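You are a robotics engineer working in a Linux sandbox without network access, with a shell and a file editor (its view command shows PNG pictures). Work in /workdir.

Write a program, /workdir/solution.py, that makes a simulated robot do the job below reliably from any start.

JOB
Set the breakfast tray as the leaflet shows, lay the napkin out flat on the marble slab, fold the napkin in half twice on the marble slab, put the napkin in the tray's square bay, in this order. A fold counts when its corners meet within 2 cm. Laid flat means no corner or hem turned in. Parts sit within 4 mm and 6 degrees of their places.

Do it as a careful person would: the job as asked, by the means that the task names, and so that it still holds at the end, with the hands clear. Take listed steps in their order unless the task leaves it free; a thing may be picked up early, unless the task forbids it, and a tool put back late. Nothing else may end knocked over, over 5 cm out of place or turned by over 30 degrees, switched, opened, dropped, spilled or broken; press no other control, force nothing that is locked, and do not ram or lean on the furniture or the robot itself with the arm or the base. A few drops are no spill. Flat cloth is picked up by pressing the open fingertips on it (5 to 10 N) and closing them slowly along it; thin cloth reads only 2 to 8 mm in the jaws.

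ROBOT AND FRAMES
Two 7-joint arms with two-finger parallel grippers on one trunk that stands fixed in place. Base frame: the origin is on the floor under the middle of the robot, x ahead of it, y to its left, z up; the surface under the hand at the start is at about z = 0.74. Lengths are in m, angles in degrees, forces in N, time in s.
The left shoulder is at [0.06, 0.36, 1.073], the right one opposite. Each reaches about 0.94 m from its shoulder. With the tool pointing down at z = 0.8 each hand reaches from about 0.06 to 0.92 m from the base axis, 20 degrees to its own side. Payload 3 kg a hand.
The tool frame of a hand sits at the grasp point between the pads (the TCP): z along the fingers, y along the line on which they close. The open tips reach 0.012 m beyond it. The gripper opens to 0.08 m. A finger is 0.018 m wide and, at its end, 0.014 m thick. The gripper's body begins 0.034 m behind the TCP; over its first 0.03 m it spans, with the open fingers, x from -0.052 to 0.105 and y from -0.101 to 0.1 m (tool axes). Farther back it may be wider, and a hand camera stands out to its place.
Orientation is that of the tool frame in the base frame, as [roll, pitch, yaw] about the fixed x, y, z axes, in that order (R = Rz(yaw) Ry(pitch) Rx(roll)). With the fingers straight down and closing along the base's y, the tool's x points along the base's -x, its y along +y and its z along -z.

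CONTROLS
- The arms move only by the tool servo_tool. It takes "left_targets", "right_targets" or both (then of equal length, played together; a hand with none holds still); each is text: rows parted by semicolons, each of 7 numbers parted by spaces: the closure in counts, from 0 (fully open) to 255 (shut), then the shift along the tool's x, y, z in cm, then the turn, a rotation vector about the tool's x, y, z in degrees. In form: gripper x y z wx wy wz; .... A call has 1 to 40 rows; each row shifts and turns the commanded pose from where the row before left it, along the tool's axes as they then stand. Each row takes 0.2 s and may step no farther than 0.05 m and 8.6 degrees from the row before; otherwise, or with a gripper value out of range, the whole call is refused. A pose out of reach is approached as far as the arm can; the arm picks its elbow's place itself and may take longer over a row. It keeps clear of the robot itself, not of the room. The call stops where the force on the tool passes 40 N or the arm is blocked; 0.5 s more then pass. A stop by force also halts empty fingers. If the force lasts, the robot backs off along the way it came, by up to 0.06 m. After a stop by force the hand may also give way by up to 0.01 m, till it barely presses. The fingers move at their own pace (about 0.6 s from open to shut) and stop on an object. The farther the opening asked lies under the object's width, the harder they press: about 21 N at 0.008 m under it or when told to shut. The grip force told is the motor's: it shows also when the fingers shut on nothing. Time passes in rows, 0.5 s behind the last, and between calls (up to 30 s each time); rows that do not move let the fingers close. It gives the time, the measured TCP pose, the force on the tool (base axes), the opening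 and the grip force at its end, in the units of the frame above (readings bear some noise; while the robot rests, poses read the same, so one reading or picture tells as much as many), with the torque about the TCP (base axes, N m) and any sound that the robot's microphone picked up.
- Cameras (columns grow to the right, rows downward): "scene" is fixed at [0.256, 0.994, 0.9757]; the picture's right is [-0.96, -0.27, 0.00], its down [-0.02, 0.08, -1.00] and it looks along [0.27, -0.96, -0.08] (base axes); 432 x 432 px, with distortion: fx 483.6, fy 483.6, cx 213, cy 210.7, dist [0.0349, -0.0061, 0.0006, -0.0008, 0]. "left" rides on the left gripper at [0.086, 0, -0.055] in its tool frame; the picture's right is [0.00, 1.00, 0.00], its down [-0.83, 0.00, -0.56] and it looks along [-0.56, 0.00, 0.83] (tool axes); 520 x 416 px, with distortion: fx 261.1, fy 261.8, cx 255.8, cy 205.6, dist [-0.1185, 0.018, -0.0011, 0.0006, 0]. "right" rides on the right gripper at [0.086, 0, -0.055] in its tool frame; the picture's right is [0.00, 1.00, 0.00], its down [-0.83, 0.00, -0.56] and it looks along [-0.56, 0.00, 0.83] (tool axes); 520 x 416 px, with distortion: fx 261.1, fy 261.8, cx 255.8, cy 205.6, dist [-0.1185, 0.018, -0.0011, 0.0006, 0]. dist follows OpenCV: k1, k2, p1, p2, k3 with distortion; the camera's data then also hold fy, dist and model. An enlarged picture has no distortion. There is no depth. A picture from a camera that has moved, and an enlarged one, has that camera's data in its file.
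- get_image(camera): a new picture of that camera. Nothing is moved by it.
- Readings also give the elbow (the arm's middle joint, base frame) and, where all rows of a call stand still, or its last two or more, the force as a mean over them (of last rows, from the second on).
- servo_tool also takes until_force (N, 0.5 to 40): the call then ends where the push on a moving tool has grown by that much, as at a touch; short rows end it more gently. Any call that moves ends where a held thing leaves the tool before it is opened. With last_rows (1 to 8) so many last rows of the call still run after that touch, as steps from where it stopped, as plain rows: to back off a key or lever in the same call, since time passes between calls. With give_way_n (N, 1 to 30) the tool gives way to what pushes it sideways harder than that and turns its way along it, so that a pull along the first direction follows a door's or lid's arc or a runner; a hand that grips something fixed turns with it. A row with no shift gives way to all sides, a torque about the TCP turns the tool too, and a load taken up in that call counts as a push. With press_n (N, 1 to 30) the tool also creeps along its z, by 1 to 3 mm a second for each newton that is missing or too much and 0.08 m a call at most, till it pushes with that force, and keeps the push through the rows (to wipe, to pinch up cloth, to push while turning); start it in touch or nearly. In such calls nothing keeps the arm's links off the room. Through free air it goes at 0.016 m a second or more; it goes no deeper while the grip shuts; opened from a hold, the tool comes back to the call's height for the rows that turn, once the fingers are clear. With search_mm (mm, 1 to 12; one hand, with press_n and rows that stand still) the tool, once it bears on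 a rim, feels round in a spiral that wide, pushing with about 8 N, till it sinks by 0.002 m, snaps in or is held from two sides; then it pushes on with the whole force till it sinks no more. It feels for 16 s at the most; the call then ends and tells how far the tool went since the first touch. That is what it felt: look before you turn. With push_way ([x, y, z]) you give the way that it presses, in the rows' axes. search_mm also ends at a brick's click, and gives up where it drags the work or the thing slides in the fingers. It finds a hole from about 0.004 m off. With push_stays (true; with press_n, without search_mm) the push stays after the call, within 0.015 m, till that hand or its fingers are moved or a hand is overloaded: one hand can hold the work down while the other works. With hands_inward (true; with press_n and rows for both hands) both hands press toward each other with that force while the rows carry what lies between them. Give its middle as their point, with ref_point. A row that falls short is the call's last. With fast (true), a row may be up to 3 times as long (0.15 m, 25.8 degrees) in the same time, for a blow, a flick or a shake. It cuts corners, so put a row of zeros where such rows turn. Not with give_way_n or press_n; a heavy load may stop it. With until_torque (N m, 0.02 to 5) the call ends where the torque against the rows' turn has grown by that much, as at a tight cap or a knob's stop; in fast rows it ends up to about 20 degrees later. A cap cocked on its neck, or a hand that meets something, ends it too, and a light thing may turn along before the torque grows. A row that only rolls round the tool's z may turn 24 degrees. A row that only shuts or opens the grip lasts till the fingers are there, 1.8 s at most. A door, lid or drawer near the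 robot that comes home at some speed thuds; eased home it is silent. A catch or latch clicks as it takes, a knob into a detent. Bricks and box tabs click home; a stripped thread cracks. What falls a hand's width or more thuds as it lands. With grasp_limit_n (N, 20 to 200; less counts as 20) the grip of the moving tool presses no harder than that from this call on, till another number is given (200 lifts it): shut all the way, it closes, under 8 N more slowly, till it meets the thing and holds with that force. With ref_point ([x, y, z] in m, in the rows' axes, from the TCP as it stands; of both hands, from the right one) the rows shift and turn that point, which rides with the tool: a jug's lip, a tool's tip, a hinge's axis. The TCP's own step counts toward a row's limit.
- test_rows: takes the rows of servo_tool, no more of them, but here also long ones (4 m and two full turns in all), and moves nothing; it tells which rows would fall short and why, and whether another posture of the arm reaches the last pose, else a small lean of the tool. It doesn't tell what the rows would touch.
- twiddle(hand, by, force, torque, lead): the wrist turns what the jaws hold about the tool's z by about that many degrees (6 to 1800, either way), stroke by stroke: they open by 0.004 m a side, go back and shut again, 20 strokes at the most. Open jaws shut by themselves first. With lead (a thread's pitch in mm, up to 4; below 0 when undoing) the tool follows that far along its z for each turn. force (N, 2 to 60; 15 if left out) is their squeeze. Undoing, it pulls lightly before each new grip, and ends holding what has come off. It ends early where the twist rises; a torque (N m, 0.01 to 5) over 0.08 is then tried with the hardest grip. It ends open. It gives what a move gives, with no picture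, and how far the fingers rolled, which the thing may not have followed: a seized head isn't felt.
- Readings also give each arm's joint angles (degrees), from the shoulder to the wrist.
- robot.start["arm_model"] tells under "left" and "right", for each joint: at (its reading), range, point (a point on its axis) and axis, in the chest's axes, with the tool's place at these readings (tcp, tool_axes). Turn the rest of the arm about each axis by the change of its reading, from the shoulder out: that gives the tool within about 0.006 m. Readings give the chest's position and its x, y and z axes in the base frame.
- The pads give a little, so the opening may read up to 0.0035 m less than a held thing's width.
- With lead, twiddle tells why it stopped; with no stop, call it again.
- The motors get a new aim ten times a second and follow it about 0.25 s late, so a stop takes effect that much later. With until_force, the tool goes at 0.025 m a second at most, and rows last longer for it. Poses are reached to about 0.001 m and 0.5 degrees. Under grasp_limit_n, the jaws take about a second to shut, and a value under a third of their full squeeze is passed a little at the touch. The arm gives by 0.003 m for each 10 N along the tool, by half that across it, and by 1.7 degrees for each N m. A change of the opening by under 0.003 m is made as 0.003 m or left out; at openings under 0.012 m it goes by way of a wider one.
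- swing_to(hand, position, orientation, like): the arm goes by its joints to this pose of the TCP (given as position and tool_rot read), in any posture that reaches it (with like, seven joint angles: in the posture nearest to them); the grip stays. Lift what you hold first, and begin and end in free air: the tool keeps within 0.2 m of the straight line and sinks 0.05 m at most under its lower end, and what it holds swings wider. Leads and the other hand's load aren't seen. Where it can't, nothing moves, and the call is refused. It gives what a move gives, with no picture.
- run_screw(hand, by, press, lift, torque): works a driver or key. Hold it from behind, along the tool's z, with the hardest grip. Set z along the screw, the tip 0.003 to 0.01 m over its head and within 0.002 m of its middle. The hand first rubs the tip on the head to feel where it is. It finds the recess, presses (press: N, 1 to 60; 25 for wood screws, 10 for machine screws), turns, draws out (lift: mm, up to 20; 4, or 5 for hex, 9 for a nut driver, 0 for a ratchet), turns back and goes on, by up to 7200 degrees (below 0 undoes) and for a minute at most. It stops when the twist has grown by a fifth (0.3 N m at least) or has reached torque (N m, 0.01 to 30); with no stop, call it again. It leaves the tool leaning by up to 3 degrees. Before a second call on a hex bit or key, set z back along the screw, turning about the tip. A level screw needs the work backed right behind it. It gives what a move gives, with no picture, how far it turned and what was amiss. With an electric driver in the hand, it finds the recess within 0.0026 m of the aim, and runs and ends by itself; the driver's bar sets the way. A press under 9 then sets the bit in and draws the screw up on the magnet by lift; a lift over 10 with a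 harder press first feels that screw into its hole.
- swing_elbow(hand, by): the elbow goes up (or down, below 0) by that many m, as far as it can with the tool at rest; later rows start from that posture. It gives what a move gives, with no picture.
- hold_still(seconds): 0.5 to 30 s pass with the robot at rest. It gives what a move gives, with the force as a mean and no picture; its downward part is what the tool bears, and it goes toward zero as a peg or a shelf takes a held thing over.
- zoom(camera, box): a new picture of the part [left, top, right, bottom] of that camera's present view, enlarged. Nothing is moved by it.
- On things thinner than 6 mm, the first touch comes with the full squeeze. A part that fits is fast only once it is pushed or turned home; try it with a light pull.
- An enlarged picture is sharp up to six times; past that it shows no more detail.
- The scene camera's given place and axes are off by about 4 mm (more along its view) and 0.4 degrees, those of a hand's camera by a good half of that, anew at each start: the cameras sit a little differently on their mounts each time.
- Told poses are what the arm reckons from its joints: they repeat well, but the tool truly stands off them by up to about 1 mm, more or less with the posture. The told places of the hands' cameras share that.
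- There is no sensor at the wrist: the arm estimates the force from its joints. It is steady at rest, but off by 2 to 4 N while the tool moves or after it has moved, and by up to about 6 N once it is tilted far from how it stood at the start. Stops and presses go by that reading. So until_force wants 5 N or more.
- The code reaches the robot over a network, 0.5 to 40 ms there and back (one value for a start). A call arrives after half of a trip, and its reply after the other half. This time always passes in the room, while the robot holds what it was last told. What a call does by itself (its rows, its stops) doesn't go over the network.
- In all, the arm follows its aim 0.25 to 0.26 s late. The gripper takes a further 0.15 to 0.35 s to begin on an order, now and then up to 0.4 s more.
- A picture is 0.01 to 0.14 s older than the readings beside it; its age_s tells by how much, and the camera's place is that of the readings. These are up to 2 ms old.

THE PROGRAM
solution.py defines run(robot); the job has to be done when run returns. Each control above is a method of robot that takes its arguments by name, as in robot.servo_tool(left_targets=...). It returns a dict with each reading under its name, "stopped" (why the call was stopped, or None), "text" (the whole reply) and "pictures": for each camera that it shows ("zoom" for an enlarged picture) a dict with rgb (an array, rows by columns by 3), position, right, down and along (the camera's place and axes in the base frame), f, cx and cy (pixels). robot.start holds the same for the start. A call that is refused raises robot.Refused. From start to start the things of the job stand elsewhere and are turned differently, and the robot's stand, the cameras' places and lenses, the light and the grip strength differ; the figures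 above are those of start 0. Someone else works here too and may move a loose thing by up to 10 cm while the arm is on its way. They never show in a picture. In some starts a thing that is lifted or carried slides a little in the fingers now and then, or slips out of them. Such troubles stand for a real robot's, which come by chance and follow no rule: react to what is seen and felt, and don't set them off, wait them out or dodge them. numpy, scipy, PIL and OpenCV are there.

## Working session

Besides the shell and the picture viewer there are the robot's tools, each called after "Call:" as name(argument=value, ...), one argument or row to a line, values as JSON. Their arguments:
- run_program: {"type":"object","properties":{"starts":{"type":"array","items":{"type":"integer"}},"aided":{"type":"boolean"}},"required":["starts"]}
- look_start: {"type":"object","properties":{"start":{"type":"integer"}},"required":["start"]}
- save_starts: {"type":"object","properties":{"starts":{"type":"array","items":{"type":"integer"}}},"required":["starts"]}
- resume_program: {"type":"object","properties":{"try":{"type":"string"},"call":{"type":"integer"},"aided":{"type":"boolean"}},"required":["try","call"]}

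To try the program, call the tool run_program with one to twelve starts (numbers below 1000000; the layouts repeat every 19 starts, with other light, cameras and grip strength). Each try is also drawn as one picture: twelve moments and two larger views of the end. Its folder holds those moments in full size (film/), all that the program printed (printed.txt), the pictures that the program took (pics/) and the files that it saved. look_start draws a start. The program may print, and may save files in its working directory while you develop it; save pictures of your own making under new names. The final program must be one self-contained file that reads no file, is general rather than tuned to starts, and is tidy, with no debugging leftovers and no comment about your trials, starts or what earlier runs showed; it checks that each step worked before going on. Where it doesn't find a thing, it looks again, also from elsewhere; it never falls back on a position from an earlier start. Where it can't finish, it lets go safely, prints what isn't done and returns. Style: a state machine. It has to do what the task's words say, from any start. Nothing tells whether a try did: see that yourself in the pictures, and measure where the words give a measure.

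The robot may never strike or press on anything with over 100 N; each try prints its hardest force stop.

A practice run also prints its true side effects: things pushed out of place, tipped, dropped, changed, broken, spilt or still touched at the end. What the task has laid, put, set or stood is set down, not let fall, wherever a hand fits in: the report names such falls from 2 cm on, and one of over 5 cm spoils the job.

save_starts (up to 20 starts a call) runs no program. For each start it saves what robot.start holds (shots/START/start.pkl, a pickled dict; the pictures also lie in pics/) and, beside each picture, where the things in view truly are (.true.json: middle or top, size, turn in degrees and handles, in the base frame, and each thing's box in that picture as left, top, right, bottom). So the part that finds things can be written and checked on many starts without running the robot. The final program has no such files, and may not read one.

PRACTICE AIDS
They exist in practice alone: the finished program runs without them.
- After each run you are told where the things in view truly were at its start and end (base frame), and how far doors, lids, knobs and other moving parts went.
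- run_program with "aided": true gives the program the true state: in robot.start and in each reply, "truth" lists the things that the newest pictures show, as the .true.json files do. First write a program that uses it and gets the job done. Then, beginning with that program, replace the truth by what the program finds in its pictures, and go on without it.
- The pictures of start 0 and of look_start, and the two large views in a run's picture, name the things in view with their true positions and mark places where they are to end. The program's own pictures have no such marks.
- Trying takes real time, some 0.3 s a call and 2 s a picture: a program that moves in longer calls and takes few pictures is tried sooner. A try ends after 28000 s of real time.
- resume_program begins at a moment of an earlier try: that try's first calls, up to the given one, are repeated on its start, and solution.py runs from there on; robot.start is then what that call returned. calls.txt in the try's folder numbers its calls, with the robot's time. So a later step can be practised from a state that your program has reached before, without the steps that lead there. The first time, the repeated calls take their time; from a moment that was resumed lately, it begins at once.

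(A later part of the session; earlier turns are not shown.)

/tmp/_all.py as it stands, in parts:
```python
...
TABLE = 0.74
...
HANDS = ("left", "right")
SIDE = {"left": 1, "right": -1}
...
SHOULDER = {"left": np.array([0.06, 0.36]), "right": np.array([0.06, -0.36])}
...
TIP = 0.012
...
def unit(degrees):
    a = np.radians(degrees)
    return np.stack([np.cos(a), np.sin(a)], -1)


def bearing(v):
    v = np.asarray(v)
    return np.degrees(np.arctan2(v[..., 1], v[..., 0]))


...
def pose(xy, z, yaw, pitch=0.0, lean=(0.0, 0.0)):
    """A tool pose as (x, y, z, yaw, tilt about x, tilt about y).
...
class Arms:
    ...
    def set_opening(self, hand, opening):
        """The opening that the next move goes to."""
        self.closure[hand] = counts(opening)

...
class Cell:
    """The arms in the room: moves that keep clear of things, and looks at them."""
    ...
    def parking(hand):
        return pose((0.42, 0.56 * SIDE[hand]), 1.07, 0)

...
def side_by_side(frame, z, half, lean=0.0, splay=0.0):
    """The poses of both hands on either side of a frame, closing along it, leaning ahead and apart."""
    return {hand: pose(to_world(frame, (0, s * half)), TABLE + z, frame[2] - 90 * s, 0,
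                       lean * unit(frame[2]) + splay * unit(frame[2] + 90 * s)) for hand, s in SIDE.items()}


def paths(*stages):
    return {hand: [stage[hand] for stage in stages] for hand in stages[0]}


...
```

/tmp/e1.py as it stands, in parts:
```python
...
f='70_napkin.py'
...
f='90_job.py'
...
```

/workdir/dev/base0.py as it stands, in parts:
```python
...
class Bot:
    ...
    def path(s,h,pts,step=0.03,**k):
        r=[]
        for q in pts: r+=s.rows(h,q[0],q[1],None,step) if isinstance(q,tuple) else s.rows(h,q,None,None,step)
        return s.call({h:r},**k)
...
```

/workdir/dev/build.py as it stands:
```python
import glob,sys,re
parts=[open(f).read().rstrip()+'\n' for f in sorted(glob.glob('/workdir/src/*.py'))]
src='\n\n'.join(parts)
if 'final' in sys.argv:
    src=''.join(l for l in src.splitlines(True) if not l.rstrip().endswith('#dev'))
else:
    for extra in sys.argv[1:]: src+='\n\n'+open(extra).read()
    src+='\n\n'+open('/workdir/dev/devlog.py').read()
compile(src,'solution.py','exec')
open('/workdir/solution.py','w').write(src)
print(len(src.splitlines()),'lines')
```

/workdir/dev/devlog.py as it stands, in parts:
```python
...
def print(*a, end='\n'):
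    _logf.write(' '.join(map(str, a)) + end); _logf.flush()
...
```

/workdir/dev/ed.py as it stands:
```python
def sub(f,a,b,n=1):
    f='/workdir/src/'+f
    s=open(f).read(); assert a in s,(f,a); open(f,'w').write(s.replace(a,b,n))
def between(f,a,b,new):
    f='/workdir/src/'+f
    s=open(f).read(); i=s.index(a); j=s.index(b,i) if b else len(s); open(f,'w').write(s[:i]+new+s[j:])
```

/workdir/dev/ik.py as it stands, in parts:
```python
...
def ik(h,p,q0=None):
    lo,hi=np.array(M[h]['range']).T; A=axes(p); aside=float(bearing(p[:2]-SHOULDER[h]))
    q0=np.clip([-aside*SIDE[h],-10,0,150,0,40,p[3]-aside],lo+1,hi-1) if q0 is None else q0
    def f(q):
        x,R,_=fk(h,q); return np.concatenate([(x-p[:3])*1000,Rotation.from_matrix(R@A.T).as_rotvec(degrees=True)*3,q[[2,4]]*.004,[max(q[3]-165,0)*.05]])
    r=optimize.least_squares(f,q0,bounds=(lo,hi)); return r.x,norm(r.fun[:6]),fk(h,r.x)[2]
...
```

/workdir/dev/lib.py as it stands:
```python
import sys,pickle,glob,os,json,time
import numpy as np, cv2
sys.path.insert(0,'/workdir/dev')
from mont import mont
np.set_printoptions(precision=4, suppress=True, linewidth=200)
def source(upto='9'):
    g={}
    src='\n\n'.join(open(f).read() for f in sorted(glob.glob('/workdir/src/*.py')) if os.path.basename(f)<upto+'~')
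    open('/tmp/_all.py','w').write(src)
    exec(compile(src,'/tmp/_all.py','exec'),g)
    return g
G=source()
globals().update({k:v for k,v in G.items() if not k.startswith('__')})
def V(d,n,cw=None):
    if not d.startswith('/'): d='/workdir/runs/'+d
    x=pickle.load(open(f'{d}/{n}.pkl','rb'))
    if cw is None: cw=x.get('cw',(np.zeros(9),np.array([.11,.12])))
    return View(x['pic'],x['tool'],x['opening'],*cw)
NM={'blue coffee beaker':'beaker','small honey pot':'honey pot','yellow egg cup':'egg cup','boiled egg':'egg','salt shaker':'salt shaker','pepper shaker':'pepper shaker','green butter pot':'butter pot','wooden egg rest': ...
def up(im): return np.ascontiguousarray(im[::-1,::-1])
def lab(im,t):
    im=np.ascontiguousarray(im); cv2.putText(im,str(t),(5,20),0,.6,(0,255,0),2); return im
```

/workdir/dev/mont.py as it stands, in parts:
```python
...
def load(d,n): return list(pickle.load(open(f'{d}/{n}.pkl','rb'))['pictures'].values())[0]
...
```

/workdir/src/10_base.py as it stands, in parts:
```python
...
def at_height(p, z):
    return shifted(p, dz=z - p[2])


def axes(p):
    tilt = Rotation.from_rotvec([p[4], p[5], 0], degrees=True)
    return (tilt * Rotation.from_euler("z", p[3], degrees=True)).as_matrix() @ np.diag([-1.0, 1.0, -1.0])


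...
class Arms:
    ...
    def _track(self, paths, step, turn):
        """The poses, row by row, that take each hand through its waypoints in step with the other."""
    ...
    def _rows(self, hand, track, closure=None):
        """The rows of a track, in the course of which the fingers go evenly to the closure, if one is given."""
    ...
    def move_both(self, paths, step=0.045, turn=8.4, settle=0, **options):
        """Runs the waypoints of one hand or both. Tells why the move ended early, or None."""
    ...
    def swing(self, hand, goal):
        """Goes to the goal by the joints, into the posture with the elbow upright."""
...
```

```bash
cd /workdir; cat > dev/t_manifold2.py <<'EOF'
import sys; sys.path.insert(0,'/workdir/dev')
from ik import *
np.set_printoptions(precision=2,suppress=True)
for S in ((.49,-.063),(.54,.089),(.542,-.11),(.645,-.06)):
    print('S',S)
    for half,splay in ((.15,0),(.07,6)):
      Q={h:None for h in HANDS}
      for x,z,lean,hf in ((-.14,.16,-30,.16),(-.245,.06,-30,half),(-.215,.012,-30,half),(-.235,.015,-30,half),(-.215,.08,-30,half),(-.18,.16,-20,half),(-.1,.135,-5,half),(.03,.02,0,half)):
        P=side_by_side(np.array([S[0]+x,S[1]+.02,0]),z,hf,lean,splay); out=[]
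        for h in HANDS:
            aside=float(bearing(P[h][:2]-SHOULDER[h]))
            q,e,pts=ik(h,P[h],np.array([-SIDE[h]*aside-8,15,10,152,-120,25,78]) if Q[h] is None else Q[h]); Q[h]=q; out.append('%s e%.0f'%(np.round(q).astype(int),e))
        print('  ',x,z,lean,*out)
      print()
EOF
python3 dev/t_manifold2.py
```

```text
S (0.49, -0.063)
   -0.14 0.16 -30 [ 24 -11  13 164 -79  15  23] e0 [ -22  -23   43  168 -101   -5   34] e0
   -0.245 0.06 -30 [  56    5    0  163 -105   25   68] e0 [  40   -1    3  173 -125   25   76] e0
   -0.215 0.012 -30 [  47   18    5  156 -118   28   78] e0 [  29   15   11  165 -137   31   85] e0
   -0.235 0.015 -30 [  52   17    3  158 -116   28   79] e0 [  46   13   -1  167 -135   30   90] e0
   -0.215 0.08 -30 [  50    2    0  163 -103   23   59] e0 [  23   -5   13  171 -124   20   69] e0
   -0.18 0.16 -20 [ 49 -15  -7 168 -52  19   1] e0 [ -45  -42   69  163 -110  -33   54] e0
   -0.1 0.135 -5 [ 37  -1   0 156  -8  21 -45] e0 [-103  -22  122  134 -147  -33   84] e0
   0.03 0.02 0 [ 29  31   0 130   0  19 -61] e0 [-149  -46  164  102 -159  -33   92] e8

   -0.14 0.16 -30 [ 31 -10   2 162 -96  10  36] e0 [  21  -16   -4  167 -118    4   43] e0
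   -0.245 0.06 -30 [  63   11   -2  154 -103   23   72] e0 [  51    5    3  164 -121   24   82] e0
   -0.215 0.012 -30 [  54   22    3  147 -116   25   81] e0 [  37   18   12  157 -132   29   89] e0
   -0.235 0.015 -30 [  59   21    2  148 -114   25   82] e0 [  43   17   10  159 -130   29   91] e0
   -0.215 0.08 -30 [  58    9   -2  153 -101   21   64] e0 [  46    2    1  163 -120   20   74] e0
   -0.18 0.16 -20 [ 38  -6  11 159 -50  13   7] e0 [ 55 -16 -19 170 -65  13   8] e0
   -0.1 0.135 -5 [ 45   6   1 149   2  18 -47] e0 [ 38  -2  -1 159   7  15 -59] e0
   0.03 0.02 0 [ 29  35   7 123   4  19 -60] e0 [ 19  31   8 132   4  15 -68] e0

S (0.54, 0.089)
   -0.14 0.16 -30 [  25  -13  -23  164 -114    6   24] e0 [ 42   1  -1 150 -74  20  20] e0
   -0.245 0.06 -30 [  23    0    0  171 -149   22   81] e0 [ 61  13  -6 151 -96  23  57] e0
   -0.215 0.012 -30 [  -2   16   21  164 -153   31   79] e0 [  54   24   -3  144 -108   23   67] e0
   -0.235 0.015 -30 [  15   13    8  166 -154   30   86] e0 [  58   22   -4  146 -106   23   68] e0
   -0.215 0.08 -30 [  19   -2   -1  168 -147   17   74] e0 [ 56  11  -6 151 -93  22  49] e0
   -0.18 0.16 -20 [ -64  -37   69  164 -102  -33   27] e0 [ 42  -3   4 154 -46  20  -2] e0
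   -0.1 0.135 -5 [-129  -21  137  129 -155  -33   80] e0 [ 43  10  -2 141  -7  26 -44] e0
   0.03 0.02 0 [-158  -48  164   97 -159  -33   84] e16 [ 32  39   0 114   0  28 -58] e0

   -0.14 0.16 -30 [  60  -22  -64  165 -118   11   18] e0 [ 38   1  -1 150 -85  13  29] e0
   -0.245 0.06 -30 [  30    4    7  165 -142   21   87] e0 [ 72  19 -13 141 -93  19  60] e0
   -0.215 0.012 -30 [   8   19   23  159 -148   30   85] e0 [  64   29   -8  134 -105   18   69] e0
   -0.235 0.015 -30 [  15   16   19  161 -147   30   89] e0 [  67   28   -9  136 -103   19   70] e0
   -0.215 0.08 -30 [  27    2    4  162 -141   16   81] e0 [ 69  17 -14 141 -90  17  53] e0
   -0.18 0.16 -20 [ 45 -16 -28 170 -69   8  -5] e0 [ 60   6  -9 145 -43  16   1] e0
   -0.1 0.135 -5 [ 26   0   0 157  11  17 -74] e0 [ 46  16   1 133   1  23 -44] e0
   0.03 0.02 0 [ 11  32   8 128   5  18 -77] e0 [ 33  43   5 105   3  28 -57] e0

S (0.542, -0.11)
   -0.14 0.16 -30 [ 37  -1   1 152 -76  18  20] e0 [  22  -12  -15  163 -110    6   25] e0
   -0.245 0.06 -30 [  56   12   -4  153 -100   23   59] e0 [  28    1   -1  170 -144   22   79] e0
   -0.215 0.012 -30 [  48   23    1  146 -112   24   68] e0 [   2   17   20  163 -149   31   79] e0
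   -0.235 0.015 -30 [  52   21    0  148 -110   24   70] e0 [  11   14   15  165 -149   31   83] e0
   -0.215 0.08 -30 [ 52   9  -4 152 -97  21  51] e0 [  23   -1   -1  167 -141   17   71] e0
   -0.18 0.16 -20 [ 36  -4   7 157 -46  18  -4] e0 [ -63  -38   71  162 -104  -33   34] e0
   -0.1 0.135 -5 [ 41   8  -2 143  -7  25 -46] e0 [-132  -21  144  126 -159  -33   87] e0
   0.03 0.02 0 [ 30  38   0 115   0  27 -60] e0 [-156  -48  164   96 -159  -33   86] e18

   -0.14 0.16 -30 [ 34   0   0 151 -88  12  30] e0 [  57  -16  -55  163 -120    8   28] e0
   -0.245 0.06 -30 [ 65  18  -8 144 -98  20  63] e0 [  31    5    8  163 -138   21   85] e0
   -0.215 0.012 -30 [  57   28   -3  136 -109   20   71] e0 [  12   19   22  157 -144   30   84] e0
   -0.235 0.015 -30 [  60   26   -4  138 -108   21   72] e0 [  18   17   19  159 -143   30   88] e0
   -0.215 0.08 -30 [ 62  16  -9 143 -95  18  55] e0 [  28    3    6  161 -136   17   78] e0
   -0.18 0.16 -20 [ 55   4  -6 148 -45  15   2] e0 [ 39 -13 -17 169 -63   6  -6] e0
   -0.1 0.135 -5 [ 44  14   1 135   1  22 -46] e0 [ 28   1   1 155  10  17 -71] e0
   0.03 0.02 0 [ 31  42   5 108   3  27 -58] e0 [ 13  33   8 126   5  19 -75] e0

S (0.645, -0.06)
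   -0.14 0.16 -30 [ 33   7 -10 143 -78  11   9] e0 [ 14   4  -2 147 -91   6  12] e0
   -0.245 0.06 -30 [  28   15    5  147 -114   19   55] e0 [   5   12   17  152 -132   19   61] e0
   -0.215 0.012 -30 [  20   27   11  139 -122   23   59] e0 [  -5   26   25  146 -136   26   59] e0
   -0.235 0.015 -30 [  22   25   11  142 -123   23   61] e0 [  -3   23   24  149 -137   26   62] e0
   -0.215 0.08 -30 [  28   14    2  145 -109   16   46] e0 [   4   11   16  149 -126   15   53] e0
   -0.18 0.16 -20 [ 33   2  -4 150 -43  14 -21] e0 [ 12  -2   5 157 -44   8 -30] e0
   -0.1 0.135 -5 [ 30  16  -2 132  -4  28 -59] e0 [ 21  12  -1 138  -3  25 -68] e0
   0.03 0.02 0 [ 22  46   0  98   0  36 -68] e0 [ 15  43   0 105   0  32 -75] e0

   -0.14 0.16 -30 [ 27   8  -7 141 -89   4  19] e0 [  -1    6   10  143 -108    0   26] e0
   -0.245 0.06 -30 [  37   20    4  139 -112   17   59] e0 [  13   17   19  146 -128   19   66] e0
   -0.215 0.012 -30 [  29   31   10  131 -120   20   63] e0 [   4   29   25  140 -134   25   64] e0
   -0.235 0.015 -30 [  31   29   10  134 -120   21   65] e0 [   7   27   24  143 -134   25   68] e0
   -0.215 0.08 -30 [  37   19    0  137 -106   14   51] e0 [  11   16   18  144 -123   15   58] e0
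   -0.18 0.16 -20 [ 53   9 -16 144 -31  10 -23] e0 [ 34   3  -7 152 -37   6 -27] e0
   -0.1 0.135 -5 [ 32  21   2 125   3  27 -59] e0 [ 24  15   3 133   5  24 -68] e0
   0.03 0.02 0 [ 24  51   4  91   3  36 -66] e0 [ 17  46   5 100   4  32 -73] e0
```

```bash
cd /workdir; cat > /tmp/e2.py <<'EOF'
import sys; sys.path.insert(0,'/workdir/dev')
from ed import *
between('10_base.py','    def swing(','        except self.robot.Refused as refusal','''    def swing(self, hand, goal, roll=0.0):
        """Goes to the goal by the joints, into the posture with the elbow upright and the forearm rolled that far."""
        rot = Rotation.from_matrix(axes(goal)).as_euler("xyz", degrees=True)
        s, aside = SIDE[hand], float(bearing(goal[:2] - SHOULDER[hand]))
        like = [-s * aside, 0, 0, 145, roll, 40, s * (float(goal[3]) - aside) - roll]
        try:
            self.reading = self.robot.swing_to(hand=hand, position=goal[:3].tolist(), orientation=rot.tolist(), like=like)
''')
EOF
python3 /tmp/e2.py; cat > dev/x_post.py <<'EOF'
def run(robot):
    cell = Cell(robot); a = cell.arms
    S = np.array(next(t for t in robot.start['truth'] if 'slab' in t['name']).get('top', None) or [t for t in robot.start['truth'] if 'slab' in t['name']][0]['centre'])[:2]
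    print('S', S)
    a.move_both({hand: [at_height(a.aim[hand], 1.08), Cell.parking(hand)] for hand in HANDS})
    def P(x, z, lean, half, splay, line): return side_by_side(np.array([S[0] + x, S[1] + line, 0]), z, half, lean, splay)
    def test(way):
        tr = a._track(paths(*way), .035, 8.4)
        t = robot.test_rows(**{h + '_targets': ';'.join(a._rows(h, k)[:40]) for h, k in tr.items()})['text']
        return 'ok' if 'fall short' not in t else 'NO'
    centred = float(np.clip(-S[1], -.045, .055))
    for line in (.02, centred):
        for half, sp in ((.149, 0), (.07, 6)):
            for th, roll in ((-30, -120), (-22, -120), (-22, 0)):
                try:
                    for h in HANDS: a.swing(h, P(-.17, .14, th, .16, 0, line)[h], roll)
                except Trouble as t: print('no swing', line, th, roll); continue
                st = a.move_both(paths(P(-.24, .085, th, half, sp, line)), settle=1)
                pre = [P(-.215, .012, th, half, sp, line), P(-.235, .015, th, half, sp, line)]
                V = {'hold': ((-.215, .08, th, 0), (-.18, .16, -20, 0), (-.1, .135, -5, 0), (.03, .02, 0, 0)),
                     'half': ((-.22, .08, -15, 0), (-.18, .16, 0, 0), (-.1, .135, 0, 0), (.03, .02, 0, 0)),
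                     'long': ((-.21, .08, th, 0), (-.165, .16, th, 0), (-.09, .135, th, 0), (-.03, .085, -15, 0), (.03, .02, 0, 0)),
                     'in': ((-.21, .08, th, -6), (-.17, .16, th, -6), (-.09, .135, -10, -6), (.03, .02, 0, 0)),
                     'low': ((-.225, .03, 0, 0), (-.18, .16, 0, 0), (-.1, .135, 0, 0), (.03, .02, 0, 0)),
                     'fwd': ((-.225, .04, 0, 0), (-.21, .08, 12, 0), (-.18, .16, 12, 0), (-.1, .135, 0, 0), (.03, .02, 0, 0))}
                print('RES', round(line, 3), half, th, roll, st, test(pre), *[k + ':' + test(pre + [P(x, z, l, half, sp + s, line) for x, z, l, s in v]) for k, v in V.items()],
                      *[np.round(a.reading[h + '_joint angles']).astype(int) for h in HANDS])
                a.move_both(paths(P(-.17, .14, th, .16, 0, line)))
EOF
python3 -c "
import pickle,json;print([t for t in json.load(open('/workdir/shots/0/'+[f for f in __import__('os').listdir('/workdir/shots/0') if f.endswith('json')][0])) ][:1])" 2>/dev/null | cut -c1-300; find shots/0 -name '*true*' | head -3; grep -h -o '"name": "marble slab[^}]*' $(find shots/0 -name '*true*') | head -2;  python3 dev/build.py dev/x_post.py
```

```text
shots/0/pics/000_scene.true.json
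shots/0/pics/000_right.true.json
shots/0/pics/000_left.true.json
"name": "marble slab", "top": [0.495, -0.06, 0.74], "size": [0.45, 0.41], "yaw": 90.0
"name": "marble slab", "top": [0.495, -0.06, 0.74], "size": [0.45, 0.41], "yaw": 90.0
2189 lines
```

Call:
run_program(
  starts=[0,4,11,15,2,1,5],
  aided=true,
)

```text
start 0: the program ran to its end; ended at 38 s after 57 calls; force stops 0; side effects: none; picture: runs/046_start0/film.png
truly, at the start (base frame, m): blue coffee beaker middle [0.46, 0.215, 0.773], turned 96.0 degrees; small honey pot middle [0.704, 0.304, 0.766], turned 170.0 degrees; yellow egg cup middle [0.799, 0.211, 0.763], turned -121.0 degrees; boiled egg middle [0.585, 0.213, 0.767], turned -59.0 degrees; salt shaker middle [0.571, 0.343, 0.769], turned -16.0 degrees; pepper shaker middle [0.379, 0.354, 0.769], turned -150.0 degrees; green butter pot middle [0.323, 0.207, 0.754], turned -157.0 degrees; napkin middle [0.409, -0.063, 0.755], its own corners [[0.443, -0.031, 0.741], [0.498, -0.092, 0.759], [0.437, -0.183, 0.741], [0.303, 0.031, 0.743]], 33% lying open; marble slab top [0.495, -0.06, 0.74], turned 90.0 degrees; tray's square bay top [0.421, -0.406, 0.747], turned -90.0 degrees; wooden egg rest middle [0.46, 0.32, 0.749], turned -90.0 degrees; red feeder roof middle [0.525, 0.5, 0.78], turned 0.0 degrees; breakfast leaflet middle [0.738, -0.061, 0.873], turned -94.0 degrees; fat ball middle [0.355, 0.45, 0.781], turned -90.0 degrees; breakfast tray middle [0.488, -0.406, 0.756], turned -90.0 degrees; fat ball middle [0.355, 0.53, 0.781], turned -90.0 degrees
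truly, at the end (base frame, m): blue coffee beaker middle [0.46, 0.215, 0.773], turned 96.0 degrees; small honey pot middle [0.704, 0.304, 0.766], turned 170.0 degrees; yellow egg cup middle [0.799, 0.211, 0.763], turned -121.0 degrees; boiled egg middle [0.585, 0.213, 0.767], turned -59.0 degrees; salt shaker middle [0.571, 0.343, 0.769], turned -16.0 degrees; pepper shaker middle [0.379, 0.354, 0.769], turned -150.0 degrees; green butter pot middle [0.323, 0.207, 0.754], turned -157.0 degrees; napkin middle [0.409, -0.063, 0.755], its own corners [[0.443, -0.031, 0.741], [0.498, -0.092, 0.759], [0.437, -0.183, 0.741], [0.303, 0.031, 0.743]], 33% lying open; marble slab top [0.495, -0.06, 0.74], turned 90.0 degrees; tray's square bay top [0.421, -0.406, 0.747], turned -90.0 degrees; wooden egg rest middle [0.46, 0.32, 0.749], turned -90.0 degrees; fat ball middle [0.355, 0.45, 0.781], turned -90.0 degrees; breakfast tray middle [0.488, -0.406, 0.756], turned -90.0 degrees; fat ball middle [0.355, 0.53, 0.781], turned -90.0 degrees; red feeder roof middle [0.525, 0.5, 0.78], turned 0.0 degrees; breakfast leaflet middle [0.738, -0.061, 0.873], turned -94.0 degrees

start 4: the program ran to its end; ended at 0 s after 0 calls; force stops 0; side effects: none; picture: runs/046_start4/film.png
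truly, at the start (base frame, m): blue coffee beaker middle [0.742, 0.414, 0.773], turned -73.0 degrees; small honey pot middle [0.644, 0.435, 0.766], turned 94.0 degrees; yellow egg cup middle [0.421, 0.345, 0.763], turned 30.0 degrees; boiled egg middle [0.739, 0.501, 0.767], turned 53.0 degrees; salt shaker middle [0.387, 0.495, 0.769], turned -3.0 degrees; pepper shaker middle [0.602, 0.37, 0.769], turned 33.0 degrees; green butter pot middle [0.365, 0.44, 0.754], turned 70.0 degrees; napkin middle [0.522, 0.062, 0.757], its own corners [[0.542, 0.096, 0.741], [0.621, 0.05, 0.767], [0.554, -0.043, 0.741], [0.385, 0.116, 0.741]], 37% lying open; tray's square bay top [0.471, -0.256, 0.747], turned -90.0 degrees; wooden egg rest middle [0.51, 0.47, 0.749], turned -90.0 degrees; fat ball middle [0.405, 0.6, 0.781], turned -90.0 degrees; breakfast tray middle [0.538, -0.256, 0.756], turned -90.0 degrees
truly, at the end (base frame, m): blue coffee beaker middle [0.742, 0.414, 0.773], turned -73.0 degrees; small honey pot middle [0.644, 0.435, 0.766], turned 94.0 degrees; yellow egg cup middle [0.421, 0.345, 0.763], turned 30.0 degrees; boiled egg middle [0.739, 0.501, 0.767], turned 53.0 degrees; salt shaker middle [0.387, 0.495, 0.769], turned -3.0 degrees; pepper shaker middle [0.602, 0.37, 0.769], turned 33.0 degrees; green butter pot middle [0.365, 0.44, 0.754], turned 70.0 degrees; napkin middle [0.522, 0.062, 0.757], its own corners [[0.542, 0.096, 0.741], [0.621, 0.05, 0.767], [0.554, -0.043, 0.741], [0.385, 0.116, 0.741]], 37% lying open; tray's square bay top [0.471, -0.256, 0.747], turned -90.0 degrees; wooden egg rest middle [0.51, 0.47, 0.749], turned -90.0 degrees; fat ball middle [0.405, 0.6, 0.781], turned -90.0 degrees; breakfast tray middle [0.538,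 -0.256, 0.756], turned -90.0 degrees

start 11: the program ran to its end; ended at 88 s after 115 calls; force stops 0; side effects: none; picture: runs/046_start11/film.png
truly, at the start (base frame, m): blue coffee beaker middle [0.659, 0.195, 0.773], turned -113.0 degrees; small honey pot middle [0.793, 0.238, 0.766], turned 173.0 degrees; yellow egg cup middle [0.545, 0.133, 0.763], turned 20.0 degrees; boiled egg middle [0.455, 0.139, 0.767], turned -95.0 degrees; salt shaker middle [0.344, 0.288, 0.769], turned -51.0 degrees; pepper shaker middle [0.437, 0.24, 0.769], turned -164.0 degrees; green butter pot middle [0.372, 0.205, 0.754], turned -31.0 degrees; napkin middle [0.489, -0.18, 0.757], its own corners [[0.507, -0.141, 0.741], [0.588, -0.185, 0.768], [0.512, -0.279, 0.741], [0.342, -0.117, 0.741]], 36% lying open; marble slab top [0.545, -0.11, 0.74], turned 90.0 degrees; tray's square bay top [0.471, -0.456, 0.747], turned -90.0 degrees; breakfast tray middle [0.538, -0.456, 0.756], turned -90.0 degrees; wooden egg rest middle [0.51, 0.27, 0.749], turned -90.0 degrees; breakfast leaflet middle [0.834, -0.031, 0.873], turned -91.0 degrees; red feeder roof middle [0.575, 0.45, 0.78], turned 0.0 degrees; level float middle [0.49, -0.655, 0.785], turned -90.0 degrees; slotted plant pot middle [0.405, -0.66, 0.771], turned -90.0 degrees
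truly, at the end (base frame, m): blue coffee beaker middle [0.659, 0.195, 0.773], turned -113.0 degrees; small honey pot middle [0.793, 0.238, 0.766], turned 173.0 degrees; yellow egg cup middle [0.545, 0.133, 0.763], turned 20.0 degrees; boiled egg middle [0.455, 0.139, 0.767], turned -95.0 degrees; salt shaker middle [0.344, 0.288, 0.769], turned -51.0 degrees; pepper shaker middle [0.437, 0.24, 0.769], turned -164.0 degrees; green butter pot middle [0.372, 0.205, 0.754], turned -31.0 degrees; napkin middle [0.489, -0.18, 0.757], its own corners [[0.507, -0.141, 0.741], [0.588, -0.185, 0.768], [0.512, -0.279, 0.741], [0.342, -0.117, 0.741]], 36% lying open; marble slab top [0.545, -0.11, 0.74], turned 90.0 degrees; wooden egg rest middle [0.51, 0.27, 0.749], turned -90.0 degrees; breakfast tray middle [0.538, -0.456, 0.756], turned -90.0 degrees; red feeder roof middle [0.575, 0.45, 0.78], turned 0.0 degrees

start 15: the program ran to its end; ended at 62 s after 93 calls; force stops 0; side effects: none; picture: runs/046_start15/film.png
truly, at the start (base frame, m): blue coffee beaker middle [0.661, 0.289, 0.773], turned -142.0 degrees; small honey pot middle [0.759, 0.391, 0.766], turned 10.0 degrees; yellow egg cup middle [0.574, 0.337, 0.763], turned -82.0 degrees; boiled egg middle [0.626, 0.428, 0.767], turned 114.0 degrees; salt shaker middle [0.39, 0.299, 0.769], turned 5.0 degrees; pepper shaker middle [0.396, 0.397, 0.769], turned -24.0 degrees; green butter pot middle [0.471, 0.315, 0.754], turned -175.0 degrees; napkin middle [0.533, 0.043, 0.756], its own corners [[0.548, 0.079, 0.741], [0.623, 0.043, 0.746], [0.57, -0.077, 0.741], [0.401, 0.103, 0.742]], 35% lying open; marble slab top [0.545, 0.04, 0.74], turned 90.0 degrees; tray's square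 bay top [0.471, -0.306, 0.747], turned -90.0 degrees; wooden egg rest middle [0.51, 0.42, 0.749], turned -90.0 degrees; breakfast leaflet middle [0.821, 0.035, 0.873], turned -88.0 degrees; breakfast tray middle [0.538, -0.306, 0.756], turned -90.0 degrees; red feeder roof middle [0.575, 0.6, 0.78], turned 0.0 degrees; fat ball middle [0.405, 0.55, 0.781], turned -90.0 degrees
truly, at the end (base frame, m): blue coffee beaker middle [0.661, 0.289, 0.773], turned -142.0 degrees; small honey pot middle [0.759, 0.391, 0.766], turned 10.0 degrees; yellow egg cup middle [0.574, 0.337, 0.763], turned -82.0 degrees; boiled egg middle [0.626, 0.428, 0.767], turned 114.0 degrees; salt shaker middle [0.39, 0.299, 0.769], turned 5.0 degrees; pepper shaker middle [0.396, 0.397, 0.769], turned -24.0 degrees; green butter pot middle [0.471, 0.315, 0.754], turned -175.0 degrees; napkin middle [0.533, 0.043, 0.756], its own corners [[0.548, 0.079, 0.741], [0.623, 0.043, 0.746], [0.57, -0.077, 0.741], [0.401, 0.103, 0.742]], 35% lying open; marble slab top [0.545, 0.04, 0.74], turned 90.0 degrees; breakfast tray middle [0.538, -0.306, 0.756], turned -90.0 degrees; wooden egg rest middle [0.51, 0.42, 0.749], turned -90.0 degrees; fat ball middle [0.405, 0.55, 0.781], turned -90.0 degrees; slotted plant pot middle [0.405, -0.593, 0.771], turned -90.0 degrees

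start 2: the program ran to its end; ended at 64 s after 95 calls; force stops 0; side effects: none; picture: runs/046_start2/film.png
truly, at the start (base frame, m): blue coffee beaker middle [0.672, 0.186, 0.773], turned 3.0 degrees; small honey pot middle [0.627, 0.346, 0.766], turned 31.0 degrees; yellow egg cup middle [0.807, 0.224, 0.763], turned 154.0 degrees; boiled egg middle [0.515, 0.178, 0.767], turned 150.0 degrees; salt shaker middle [0.61, 0.202, 0.769], turned -177.0 degrees; pepper shaker middle [0.435, 0.189, 0.769], turned -88.0 degrees; green butter pot middle [0.377, 0.278, 0.754], turned 22.0 degrees; napkin middle [0.513, -0.109, 0.757], its own corners [[0.552, -0.064, 0.741], [0.596, -0.12, 0.759], [0.563, -0.176, 0.749], [0.392, -0.033, 0.741]], 31% lying open; marble slab top [0.545, -0.06, 0.74], turned 90.0 degrees; tray's square bay top [0.471, -0.406, 0.747], turned -90.0 degrees; wooden egg rest middle [0.51, 0.32, 0.749], turned -90.0 degrees; breakfast tray middle [0.538, -0.406, 0.756], turned -90.0 degrees; fat ball middle [0.405, 0.45, 0.781], turned -90.0 degrees; red feeder roof middle [0.575, 0.5, 0.78], turned 0.0 degrees; fat ball middle [0.405, 0.53, 0.781], turned -90.0 degrees; level float middle [0.49, -0.605, 0.785], turned -90.0 degrees
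truly, at the end (base frame, m): blue coffee beaker middle [0.672, 0.186, 0.773], turned 3.0 degrees; small honey pot middle [0.627, 0.346, 0.766], turned 31.0 degrees; yellow egg cup middle [0.807, 0.224, 0.763], turned 154.0 degrees; boiled egg middle [0.515, 0.178, 0.767], turned 150.0 degrees; salt shaker middle [0.61, 0.202, 0.769], turned -177.0 degrees; pepper shaker middle [0.435, 0.189, 0.769], turned -88.0 degrees; green butter pot middle [0.377, 0.278, 0.754], turned 22.0 degrees; napkin middle [0.513, -0.109, 0.757], its own corners [[0.552, -0.064, 0.741], [0.596, -0.12, 0.759], [0.563, -0.176, 0.749], [0.392, -0.033, 0.741]], 31% lying open; marble slab top [0.545, -0.06, 0.74], turned 90.0 degrees; tray's square bay top [0.471, -0.406, 0.747], turned -90.0 degrees; wooden egg rest middle [0.51, 0.32, 0.749], turned -90.0 degrees; fat ball middle [0.405, 0.45, 0.781], turned -90.0 degrees; breakfast tray middle [0.538, -0.406, 0.756], turned -90.0 degrees; fat ball middle [0.405, 0.53, 0.781], turned -90.0 degrees; red feeder roof middle [0.575, 0.5, 0.78], turned 0.0 degrees

start 1: the program ran to its end; ended at 82 s after 133 calls; force stops 0; side effects: none; picture: runs/046_start1/film.png
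truly, at the start (base frame, m): blue coffee beaker middle [0.672, 0.2, 0.773], turned -5.0 degrees; small honey pot middle [0.672, 0.307, 0.766], turned 75.0 degrees; yellow egg cup middle [0.588, 0.185, 0.763], turned -89.0 degrees; boiled egg middle [0.45, 0.362, 0.767], turned 161.0 degrees; salt shaker middle [0.512, 0.217, 0.769], turned 134.0 degrees; pepper shaker middle [0.744, 0.307, 0.769], turned 138.0 degrees; green butter pot middle [0.451, 0.226, 0.754], turned -135.0 degrees; napkin middle [0.537, -0.094, 0.753], its own corners [[0.565, -0.07, 0.74], [0.629, -0.139, 0.75], [0.541, -0.24, 0.741], [0.404, -0.033, 0.742]], 35% lying open; marble slab top [0.595, -0.06, 0.74], turned 90.0 degrees; tray's square bay top [0.521, -0.406, 0.747], turned -90.0 degrees; breakfast tray middle [0.588, -0.406, 0.756], turned -90.0 degrees; wooden egg rest middle [0.56, 0.32, 0.749], turned -90.0 degrees; cork stopper middle [0.615, -0.603, 0.765], turned -90.0 degrees; level float middle [0.54, -0.605, 0.785], turned -90.0 degrees; breakfast leaflet middle [0.821, -0.058, 0.873], turned -88.0 degrees; clear sight tube middle [0.685, -0.605, 0.774], turned -90.0 degrees
truly, at the end (base frame, m): blue coffee beaker middle [0.672, 0.2, 0.773], turned -5.0 degrees; small honey pot middle [0.672, 0.307, 0.766], turned 75.0 degrees; yellow egg cup middle [0.588, 0.185, 0.763], turned -89.0 degrees; boiled egg middle [0.45, 0.362, 0.767], turned 161.0 degrees; salt shaker middle [0.512, 0.217, 0.769], turned 134.0 degrees; pepper shaker middle [0.744, 0.307, 0.769], turned 138.0 degrees; green butter pot middle [0.451, 0.226, 0.754], turned -135.0 degrees; napkin middle [0.537, -0.094, 0.753], its own corners [[0.565, -0.07, 0.74], [0.629, -0.139, 0.75], [0.541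, -0.24, 0.741], [0.404, -0.033, 0.742]], 35% lying open; marble slab top [0.595, -0.06, 0.74], turned 90.0 degrees; wooden egg rest middle [0.56, 0.32, 0.749], turned -90.0 degrees; fat ball middle [0.455, 0.45, 0.781], turned -90.0 degrees; breakfast tray middle [0.588, -0.406, 0.756], turned -90.0 degrees; fat ball middle [0.455, 0.53, 0.781], turned -90.0 degrees; breakfast leaflet middle [0.821, -0.058, 0.873], turned -88.0 degrees; red feeder roof middle [0.625, 0.5, 0.78], turned 0.0 degrees

start 5: the program ran to its end; ended at 97 s after 133 calls; force stops 0; side effects: none; picture: runs/046_start5/film.png
truly, at the start (base frame, m): blue coffee beaker middle [0.81, 0.248, 0.773], turned 38.0 degrees; small honey pot middle [0.751, 0.333, 0.766], turned -120.0 degrees; yellow egg cup middle [0.634, 0.227, 0.763], turned -93.0 degrees; boiled egg middle [0.71, 0.234, 0.767], turned -140.0 degrees; salt shaker middle [0.544, 0.224, 0.769], turned 178.0 degrees; pepper shaker middle [0.489, 0.233, 0.769], turned -145.0 degrees; napkin middle [0.638, -0.044, 0.756], its own corners [[0.654, -0.016, 0.741], [0.733, -0.039, 0.743], [0.705, -0.144, 0.742], [0.497, 0.008, 0.741]], 34% lying open; marble slab top [0.645, -0.06, 0.74], turned 90.0 degrees; tray's square bay top [0.571, -0.406, 0.747], turned -90.0 degrees; short roof peg middle [0.5, 0.697, 0.767], turned -90.0 degrees; short roof peg middle [0.545, 0.697, 0.767], turned -90.0 degrees; fat ball middle [0.505, 0.61, 0.781], turned -90.0 degrees; fat ball middle [0.505, 0.53, 0.781], turned -90.0 degrees; joinery board middle [0.63, 0.775, 0.759], turned -90.0 degrees; feeder floor middle [0.685, 0.775, 0.776], turned -90.0 degrees; fat ball middle [0.505, 0.45, 0.781], turned -90.0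 degrees
truly, at the end (base frame, m): blue coffee beaker middle [0.81, 0.248, 0.773], turned 38.0 degrees; small honey pot middle [0.751, 0.333, 0.766], turned -120.0 degrees; yellow egg cup middle [0.634, 0.227, 0.763], turned -93.0 degrees; boiled egg middle [0.71, 0.234, 0.767], turned -140.0 degrees; salt shaker middle [0.544, 0.224, 0.769], turned 178.0 degrees; pepper shaker middle [0.489, 0.233, 0.769], turned -145.0 degrees; green butter pot middle [0.444, 0.177, 0.754], turned 81.0 degrees; napkin middle [0.638, -0.044, 0.756], its own corners [[0.654, -0.016, 0.741], [0.733, -0.039, 0.743], [0.705, -0.144, 0.742], [0.497, 0.008, 0.741]], 34% lying open; tray's square bay top [0.571, -0.406, 0.747], turned -90.0 degrees; wooden egg rest middle [0.61, 0.32, 0.749], turned -90.0 degrees; fat ball middle [0.505, 0.45, 0.781], turned -90.0 degrees; breakfast tray middle [0.638, -0.406, 0.756], turned -90.0 degrees; fat ball middle [0.505, 0.53, 0.781], turned -90.0 degrees; red feeder roof middle [0.675, 0.5, 0.78], turned 0.0 degrees
```

```bash
cd /workdir; for s in 0 11 15 2 1 5; do grep -E "^S |^RES|no swing|CRASH|Error" runs/046_start$s/log.txt | sed 's/RES //; s/None //; s/  */ /g' | cut -c1-170; done
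```

```text
S [ 0.495 -0.06 ]
0.02 0.149 -30 -120 NO hold:NO half:NO long:NO in:NO low:NO fwd:NO [ 53 -1 0 166 -99 24 59] [ 24 -8 17 174 -118 20 67]
no swing 0.02 -22 -120
no swing 0.02 -22 0
0.02 0.07 -30 -120 NO hold:NO half:NO long:NO in:NO low:NO fwd:NO [ 57 6 2 156 -98 23 64] [ 40 -1 10 165 -115 20 73]
no swing 0.02 -22 -120
no swing 0.02 -22 0
0.055 0.149 -30 -120 NO hold:NO half:NO long:NO in:NO low:NO fwd:NO [ 21 -5 27 169 -107 20 63] [ 20 -5 26 170 -108 20 63]
no swing 0.055 -22 -120
no swing 0.055 -22 0
0.055 0.07 -30 -120 NO hold:NO half:NO long:NO in:NO low:NO fwd:NO [ 24 4 31 160 -105 23 67] [ 24 2 30 161 -108 22 69]
no swing 0.055 -22 -120
no swing 0.055 -22 0
S [ 0.545 -0.11 ]
0.02 0.149 -30 -120 ok hold:ok half:ok long:ok in:ok low:ok fwd:ok [ 41 7 9 155 -94 24 51] [ 37 -6 -15 171 -138 18 68]
0.02 0.149 -22 -120 ok hold:ok half:ok long:ok in:ok low:NO fwd:ok [ 39 7 8 155 -84 16 37] [ 46 -4 -30 168 -130 10 55]
0.02 0.149 -22 0 ok hold:ok half:ok long:ok in:ok low:ok fwd:ok [ 38 7 8 155 -82 17 36] [ -41 -32 107 169 127 12 -146]
0.02 0.07 -30 -120 ok hold:ok half:ok long:ok in:ok low:ok fwd:ok [ 48 13 8 145 -94 23 55] [ 41 0 -5 164 -133 17 77]
0.02 0.07 -22 -120 ok hold:ok half:ok long:ok in:ok low:ok fwd:ok [ 47 14 6 146 -83 16 42] [ 52 2 -21 161 -130 8 70]
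0.02 0.07 -22 0 NO hold:NO half:NO long:NO in:NO low:NO fwd:NO [ 45 14 7 146 -83 15 42] [ -21 -64 108 169 116 41 -107]
0.055 0.149 -30 -120 ok hold:ok half:ok long:ok in:ok low:ok fwd:ok [ 39 4 8 159 -102 22 55] [ 37 -4 -8 169 -128 18 65]
0.055 0.149 -22 -120 ok hold:ok half:ok long:ok in:ok low:ok fwd:ok [ 79 5 -36 159 -88 12 39] [ 45 -2 -21 167 -119 11 52]
no swing 0.055 -22 0
0.055 0.07 -30 -120 ok hold:ok half:ok long:ok in:ok low:ok fwd:ok [ 42 11 11 150 -100 22 59] [ 53 2 -12 161 -125 18 74]
0.055 0.07 -22 -120 ok hold:ok half:ok long:ok in:ok low:ok fwd:ok [ 86 14 -37 150 -85 5 45] [ 50 4 -14 158 -120 8 65]
no swing 0.055 -22 0
S [0.545 0.04 ]
0.02 0.149 -30 -120 ok hold:ok half:ok long:ok in:ok low:ok fwd:ok [ 38 -4 -10 169 -130 18 66] [ 37 4 10 158 -101 22 55]
0.02 0.149 -22 -120 ok hold:ok half:ok long:ok in:ok low:ok fwd:ok [ 38 -2 -16 167 -122 10 53] [ 76 6 -33 158 -88 12 39]
no swing 0.02 -22 0
0.02 0.07 -30 -120 ok hold:ok half:ok long:ok in:ok low:ok fwd:ok [ 47 2 -6 161 -125 18 74] [ 48 11 6 149 -100 22 59]
0.02 0.07 -22 -120 ok hold:NO half:NO long:ok in:ok low:ok fwd:ok [ 44 3 -9 159 -121 8 65] [ 84 14 -35 150 -80 5 41]
no swing 0.02 -22 0
-0.04 0.149 -30 -120 ok hold:ok half:ok long:ok in:ok low:ok fwd:ok [ 18 0 20 164 -114 20 60] [ 18 0 20 164 -115 20 61]
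-0.04 0.149 -22 -120 ok hold:ok half:ok long:ok in:ok low:ok fwd:ok [ 74 1 -41 164 -104 12 46] [ 74 1 -40 163 -104 12 47]
no swing -0.04 -22 0
-0.04 0.07 -30 -120 ok hold:ok half:ok long:ok in:ok low:ok fwd:ok [ 22 7 26 156 -112 22 65] [ 22 6 25 156 -111 21 64]
-0.04 0.07 -22 -120 ok hold:ok half:ok long:ok in:ok low:ok fwd:ok [ 78 9 -35 154 -103 6 56] [ 78 9 -36 154 -103 6 56]
no swing -0.04 -22 0
S [ 0.545 -0.06 ]
0.02 0.149 -30 -120 ok hold:ok half:ok long:ok in:ok low:ok fwd:ok [ 35 3 9 161 -105 22 56] [ 41 -3 -9 168 -123 19 63]
0.02 0.149 -22 -120 ok hold:ok half:ok long:ok in:ok low:ok fwd:ok [ 77 4 -37 160 -93 12 42] [ 72 -2 -46 166 -114 12 49]
no swing 0.02 -22 0
0.02 0.07 -30 -120 ok hold:ok half:ok long:ok in:ok low:ok fwd:ok [ 42 9 9 151 -103 21 60] [ 47 3 -4 159 -120 18 71]
0.02 0.07 -22 -120 ok hold:ok half:ok long:ok in:ok low:ok fwd:ok [ 84 12 -37 151 -88 5 47] [ 77 7 -38 157 -117 6 66]
no swing 0.02 -22 0
0.055 0.149 -30 -120 ok hold:ok half:ok long:ok in:ok low:ok fwd:ok [ 11 0 29 164 -113 21 59] [ 27 0 12 165 -116 20 61]
0.055 0.149 -22 -120 ok hold:ok half:ok long:ok in:ok low:ok fwd:ok [ 74 2 -40 163 -103 12 46] [ 74 1 -42 164 -105 12 46]
no swing 0.055 -22 0
0.055 0.07 -30 -120 ok hold:ok half:ok long:ok in:ok low:ok fwd:ok [ 17 7 31 156 -110 22 63] [ 32 6 15 156 -113 21 66]
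0.055 0.07 -22 -120 ok hold:ok half:ok long:ok in:ok low:ok fwd:ok [ 79 10 -35 153 -103 6 57] [ 78 9 -35 154 -105 6 58]
no swing 0.055 -22 0
S [ 0.595 -0.06 ]
0.02 0.149 -30 -120 ok hold:ok half:ok long:ok in:ok low:ok fwd:ok [ 31 7 7 155 -107 20 52] [ 42 2 -16 160 -127 16 62]
0.02 0.149 -22 -120 ok hold:ok half:ok long:ok in:ok low:ok fwd:ok [ 2 8 32 155 -94 16 34] [ 61 5 -38 158 -117 6 49]
0.02 0.149 -22 0 ok hold:ok half:ok long:ok in:ok low:ok fwd:ok [ 67 9 -33 155 -90 8 35] [ -3 4 24 160 -113 10 42]
0.02 0.07 -30 -120 ok hold:ok half:ok long:ok in:ok low:ok fwd:ok [ 46 13 -1 146 -106 17 59] [ 48 8 -11 153 -126 14 72]
0.02 0.07 -22 -120 ok hold:ok half:ok long:ok in:ok low:ok fwd:ok [ 16 15 26 147 -93 16 40] [ 66 11 -34 150 -119 2 63]
0.02 0.07 -22 0 ok hold:ok half:ok long:ok in:ok low:ok fwd:ok [ 61 14 -19 146 -89 6 41] [ 9 9 22 153 -112 10 51]
0.055 0.149 -30 -120 ok hold:ok half:ok long:ok in:ok low:ok fwd:ok [ 52 5 -18 157 -117 16 58] [ 10 4 22 158 -117 19 56]
0.055 0.149 -22 -120 ok hold:ok half:ok long:ok in:ok low:ok fwd:ok [ 49 6 -20 157 -102 9 40] [ 56 6 -28 157 -105 7 42]
0.055 0.149 -22 0 ok hold:ok half:ok long:ok in:ok low:ok fwd:ok [ 47 6 -19 157 -101 9 38] [ 30 5 -3 158 -105 10 40]
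0.055 0.07 -30 -120 ok hold:ok half:ok long:ok in:ok low:ok fwd:ok [ 51 11 -9 149 -114 15 64] [ 42 10 -1 150 -115 16 63]
0.055 0.07 -22 -120 ok hold:ok half:ok long:ok in:ok low:ok fwd:ok [ 49 12 -12 149 -101 7 48] [ 74 14 -38 148 -106 0 56]
0.055 0.07 -22 0 ok hold:ok half:ok long:ok in:ok low:ok fwd:ok [ 48 11 -10 149 -100 6 47] [ 49 11 -13 149 -103 6 49]
S [ 0.645 -0.06 ]
0.02 0.149 -30 -120 ok hold:ok half:ok long:ok in:ok low:ok fwd:ok [ 22 11 10 149 -108 18 47] [ 4 8 17 153 -126 15 55]
0.02 0.149 -22 -120 ok hold:ok half:ok long:ok in:ok low:ok fwd:ok [-18 17 47 149 -94 21 26] [ 5 8 12 153 -108 8 34]
0.02 0.149 -22 0 ok hold:ok half:ok long:ok in:ok low:ok fwd:ok [ 91 21 -59 154 -58 -6 6] [ 96 33 -76 159 -66 -24 7]
0.02 0.07 -30 -120 ok hold:ok half:ok long:ok in:ok low:ok fwd:ok [ 28 17 12 141 -104 18 50] [ 8 12 22 148 -122 16 59]
0.02 0.07 -22 -120 ok hold:ok half:ok long:ok in:ok low:ok fwd:ok [-11 25 48 142 -95 24 31] [ 6 14 20 147 -107 9 41]
0.02 0.07 -22 0 ok hold:ok half:ok long:ok in:ok low:ok fwd:ok [ 86 23 -46 148 -46 -7 1] [ 95 30 -66 154 -61 -21 11]
0.055 0.149 -30 -120 ok hold:ok half:ok long:ok in:ok low:ok fwd:ok [ 26 9 2 150 -116 16 52] [ 24 9 3 151 -119 15 52]
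0.055 0.149 -22 -120 ok hold:ok half:ok long:ok in:ok low:ok fwd:ok [-24 14 48 152 -99 19 26] [ -26 14 48 152 -101 18 28]
0.055 0.149 -22 0 ok hold:ok half:ok long:ok in:ok low:ok fwd:ok [ 96 28 -70 155 -71 -15 16] [ 96 27 -71 156 -70 -15 13]
0.055 0.07 -30 -120 ok hold:ok half:ok long:ok in:ok low:ok fwd:ok [ 29 14 7 143 -114 15 57] [ 28 14 7 144 -117 15 58]
0.055 0.07 -22 -120 ok hold:ok half:ok long:ok in:ok low:ok fwd:ok [-18 23 50 145 -99 23 32] [ -18 22 50 146 -101 20 32]
0.055 0.07 -22 0 ok hold:ok half:ok long:ok in:NO low:ok fwd:ok [ 89 24 -54 151 -55 -12 7] [ 92 25 -58 152 -55 -14 7]
```

```bash
cd /workdir; cat > dev/x_post.py <<'EOF'
import re
def run(robot):
    cell = Cell(robot); a = cell.arms
    S = np.array([.495, -.06]) if robot.start['pictures']['scene']['position'][0] < .3 and 1 else np.array([.495, -.06])
    a.move_both({hand: [at_height(a.aim[hand], 1.08), Cell.parking(hand)] for hand in HANDS})
    def tip(h, x, y, z, g, th, sp, yaw):
        p = pose((0, 0), 0, yaw - 90 * SIDE[h], 0, th * unit(yaw) + sp * unit(yaw + 90 * SIDE[h])); _, across, along = axes(p).T
        p[:3] = np.array([S[0] + x, y, TABLE + z]) + SIDE[h] * g / 2 * across - TIP * along; return p
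    def test(h, way):
        tr = a._track({h: way}, .035, 8.4)
        t = robot.test_rows(**{h + '_targets': ';'.join(a._rows(h, tr[h])[:40])})['text']
        return 'ok' if 'fall short' not in t else t
    h = 'right'; a.set_opening(h, .07); seen = set()
    for y in (-.03, -.07, -.11, -.15, -.19):
        a.swing(h, pose((S[0] - .17, y), TABLE + .14, 90, 0, (-30, 0)), -120)
        for th in (-30, -25, -20, -15):
            out = []
            for sp, yaw in ((0, 0), (-12, 0), (12, 0), (0, 25), (0, -25)):
                t = test(h, [tip(h, -.262, y, .03, .07, th, sp, yaw), tip(h, -.238, y, -.02, .07, th, sp, yaw), tip(h, -.2285, y, .007, 0, th, sp, yaw)])
                why = re.findall(r'row \d+: ([^;]*); short by ([\d.]+)', t)
                if t != 'ok' and not seen: print(t); seen.add(1)
                out.append('ok' if t == 'ok' else '%s/%s' % (why[0][0][-16:], max(w[1] for w in why)) if why else t[-80:])
            print('RES', y, th, ' | '.join(out))
EOF
python3 dev/build.py dev/x_post.py
```

```text
2184 lines
```

Call:
run_program(
  starts=[0],
)

```text
start 0: the program ran to its end; ended at 15 s after 106 calls; force stops 0; side effects: none; picture: runs/047_start0/film.png
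truly, at the start (base frame, m): blue coffee beaker middle [0.46, 0.215, 0.773], turned 96.0 degrees; small honey pot middle [0.704, 0.304, 0.766], turned 170.0 degrees; yellow egg cup middle [0.799, 0.211, 0.763], turned -121.0 degrees; boiled egg middle [0.585, 0.213, 0.767], turned -59.0 degrees; salt shaker middle [0.571, 0.343, 0.769], turned -16.0 degrees; pepper shaker middle [0.379, 0.354, 0.769], turned -150.0 degrees; green butter pot middle [0.323, 0.207, 0.754], turned -157.0 degrees; napkin middle [0.409, -0.063, 0.755], its own corners [[0.443, -0.031, 0.741], [0.498, -0.092, 0.759], [0.437, -0.183, 0.741], [0.303, 0.031, 0.743]], 33% lying open; marble slab top [0.495, -0.06, 0.74], turned 90.0 degrees; tray's square bay top [0.421, -0.406, 0.747], turned -90.0 degrees; wooden egg rest middle [0.46, 0.32, 0.749], turned -90.0 degrees; red feeder roof middle [0.525, 0.5, 0.78], turned 0.0 degrees; breakfast leaflet middle [0.738, -0.061, 0.873], turned -94.0 degrees; fat ball middle [0.355, 0.45, 0.781], turned -90.0 degrees; breakfast tray middle [0.488, -0.406, 0.756], turned -90.0 degrees; fat ball middle [0.355, 0.53, 0.781], turned -90.0 degrees
truly, at the end (base frame, m): blue coffee beaker middle [0.46, 0.215, 0.773], turned 96.0 degrees; small honey pot middle [0.704, 0.304, 0.766], turned 170.0 degrees; yellow egg cup middle [0.799, 0.211, 0.763], turned -121.0 degrees; boiled egg middle [0.585, 0.213, 0.767], turned -59.0 degrees; salt shaker middle [0.571, 0.343, 0.769], turned -16.0 degrees; pepper shaker middle [0.379, 0.354, 0.769], turned -150.0 degrees; green butter pot middle [0.323, 0.207, 0.754], turned -157.0 degrees; napkin middle [0.409, -0.063, 0.755], its own corners [[0.443, -0.031, 0.741], [0.498, -0.092, 0.759], [0.437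, -0.183, 0.741], [0.303, 0.031, 0.743]], 33% lying open; marble slab top [0.495, -0.06, 0.74], turned 90.0 degrees; tray's square bay top [0.421, -0.406, 0.747], turned -90.0 degrees; fat ball middle [0.355, 0.53, 0.781], turned -90.0 degrees; fat ball middle [0.355, 0.61, 0.781], turned -90.0 degrees; fat ball middle [0.355, 0.45, 0.781], turned -90.0 degrees; breakfast tray middle [0.488, -0.406, 0.756], turned -90.0 degrees; red feeder roof middle [0.525, 0.5, 0.78], turned 0.0 degrees; feeder floor middle [0.535, 0.775, 0.776], turned -90.0 degrees
```

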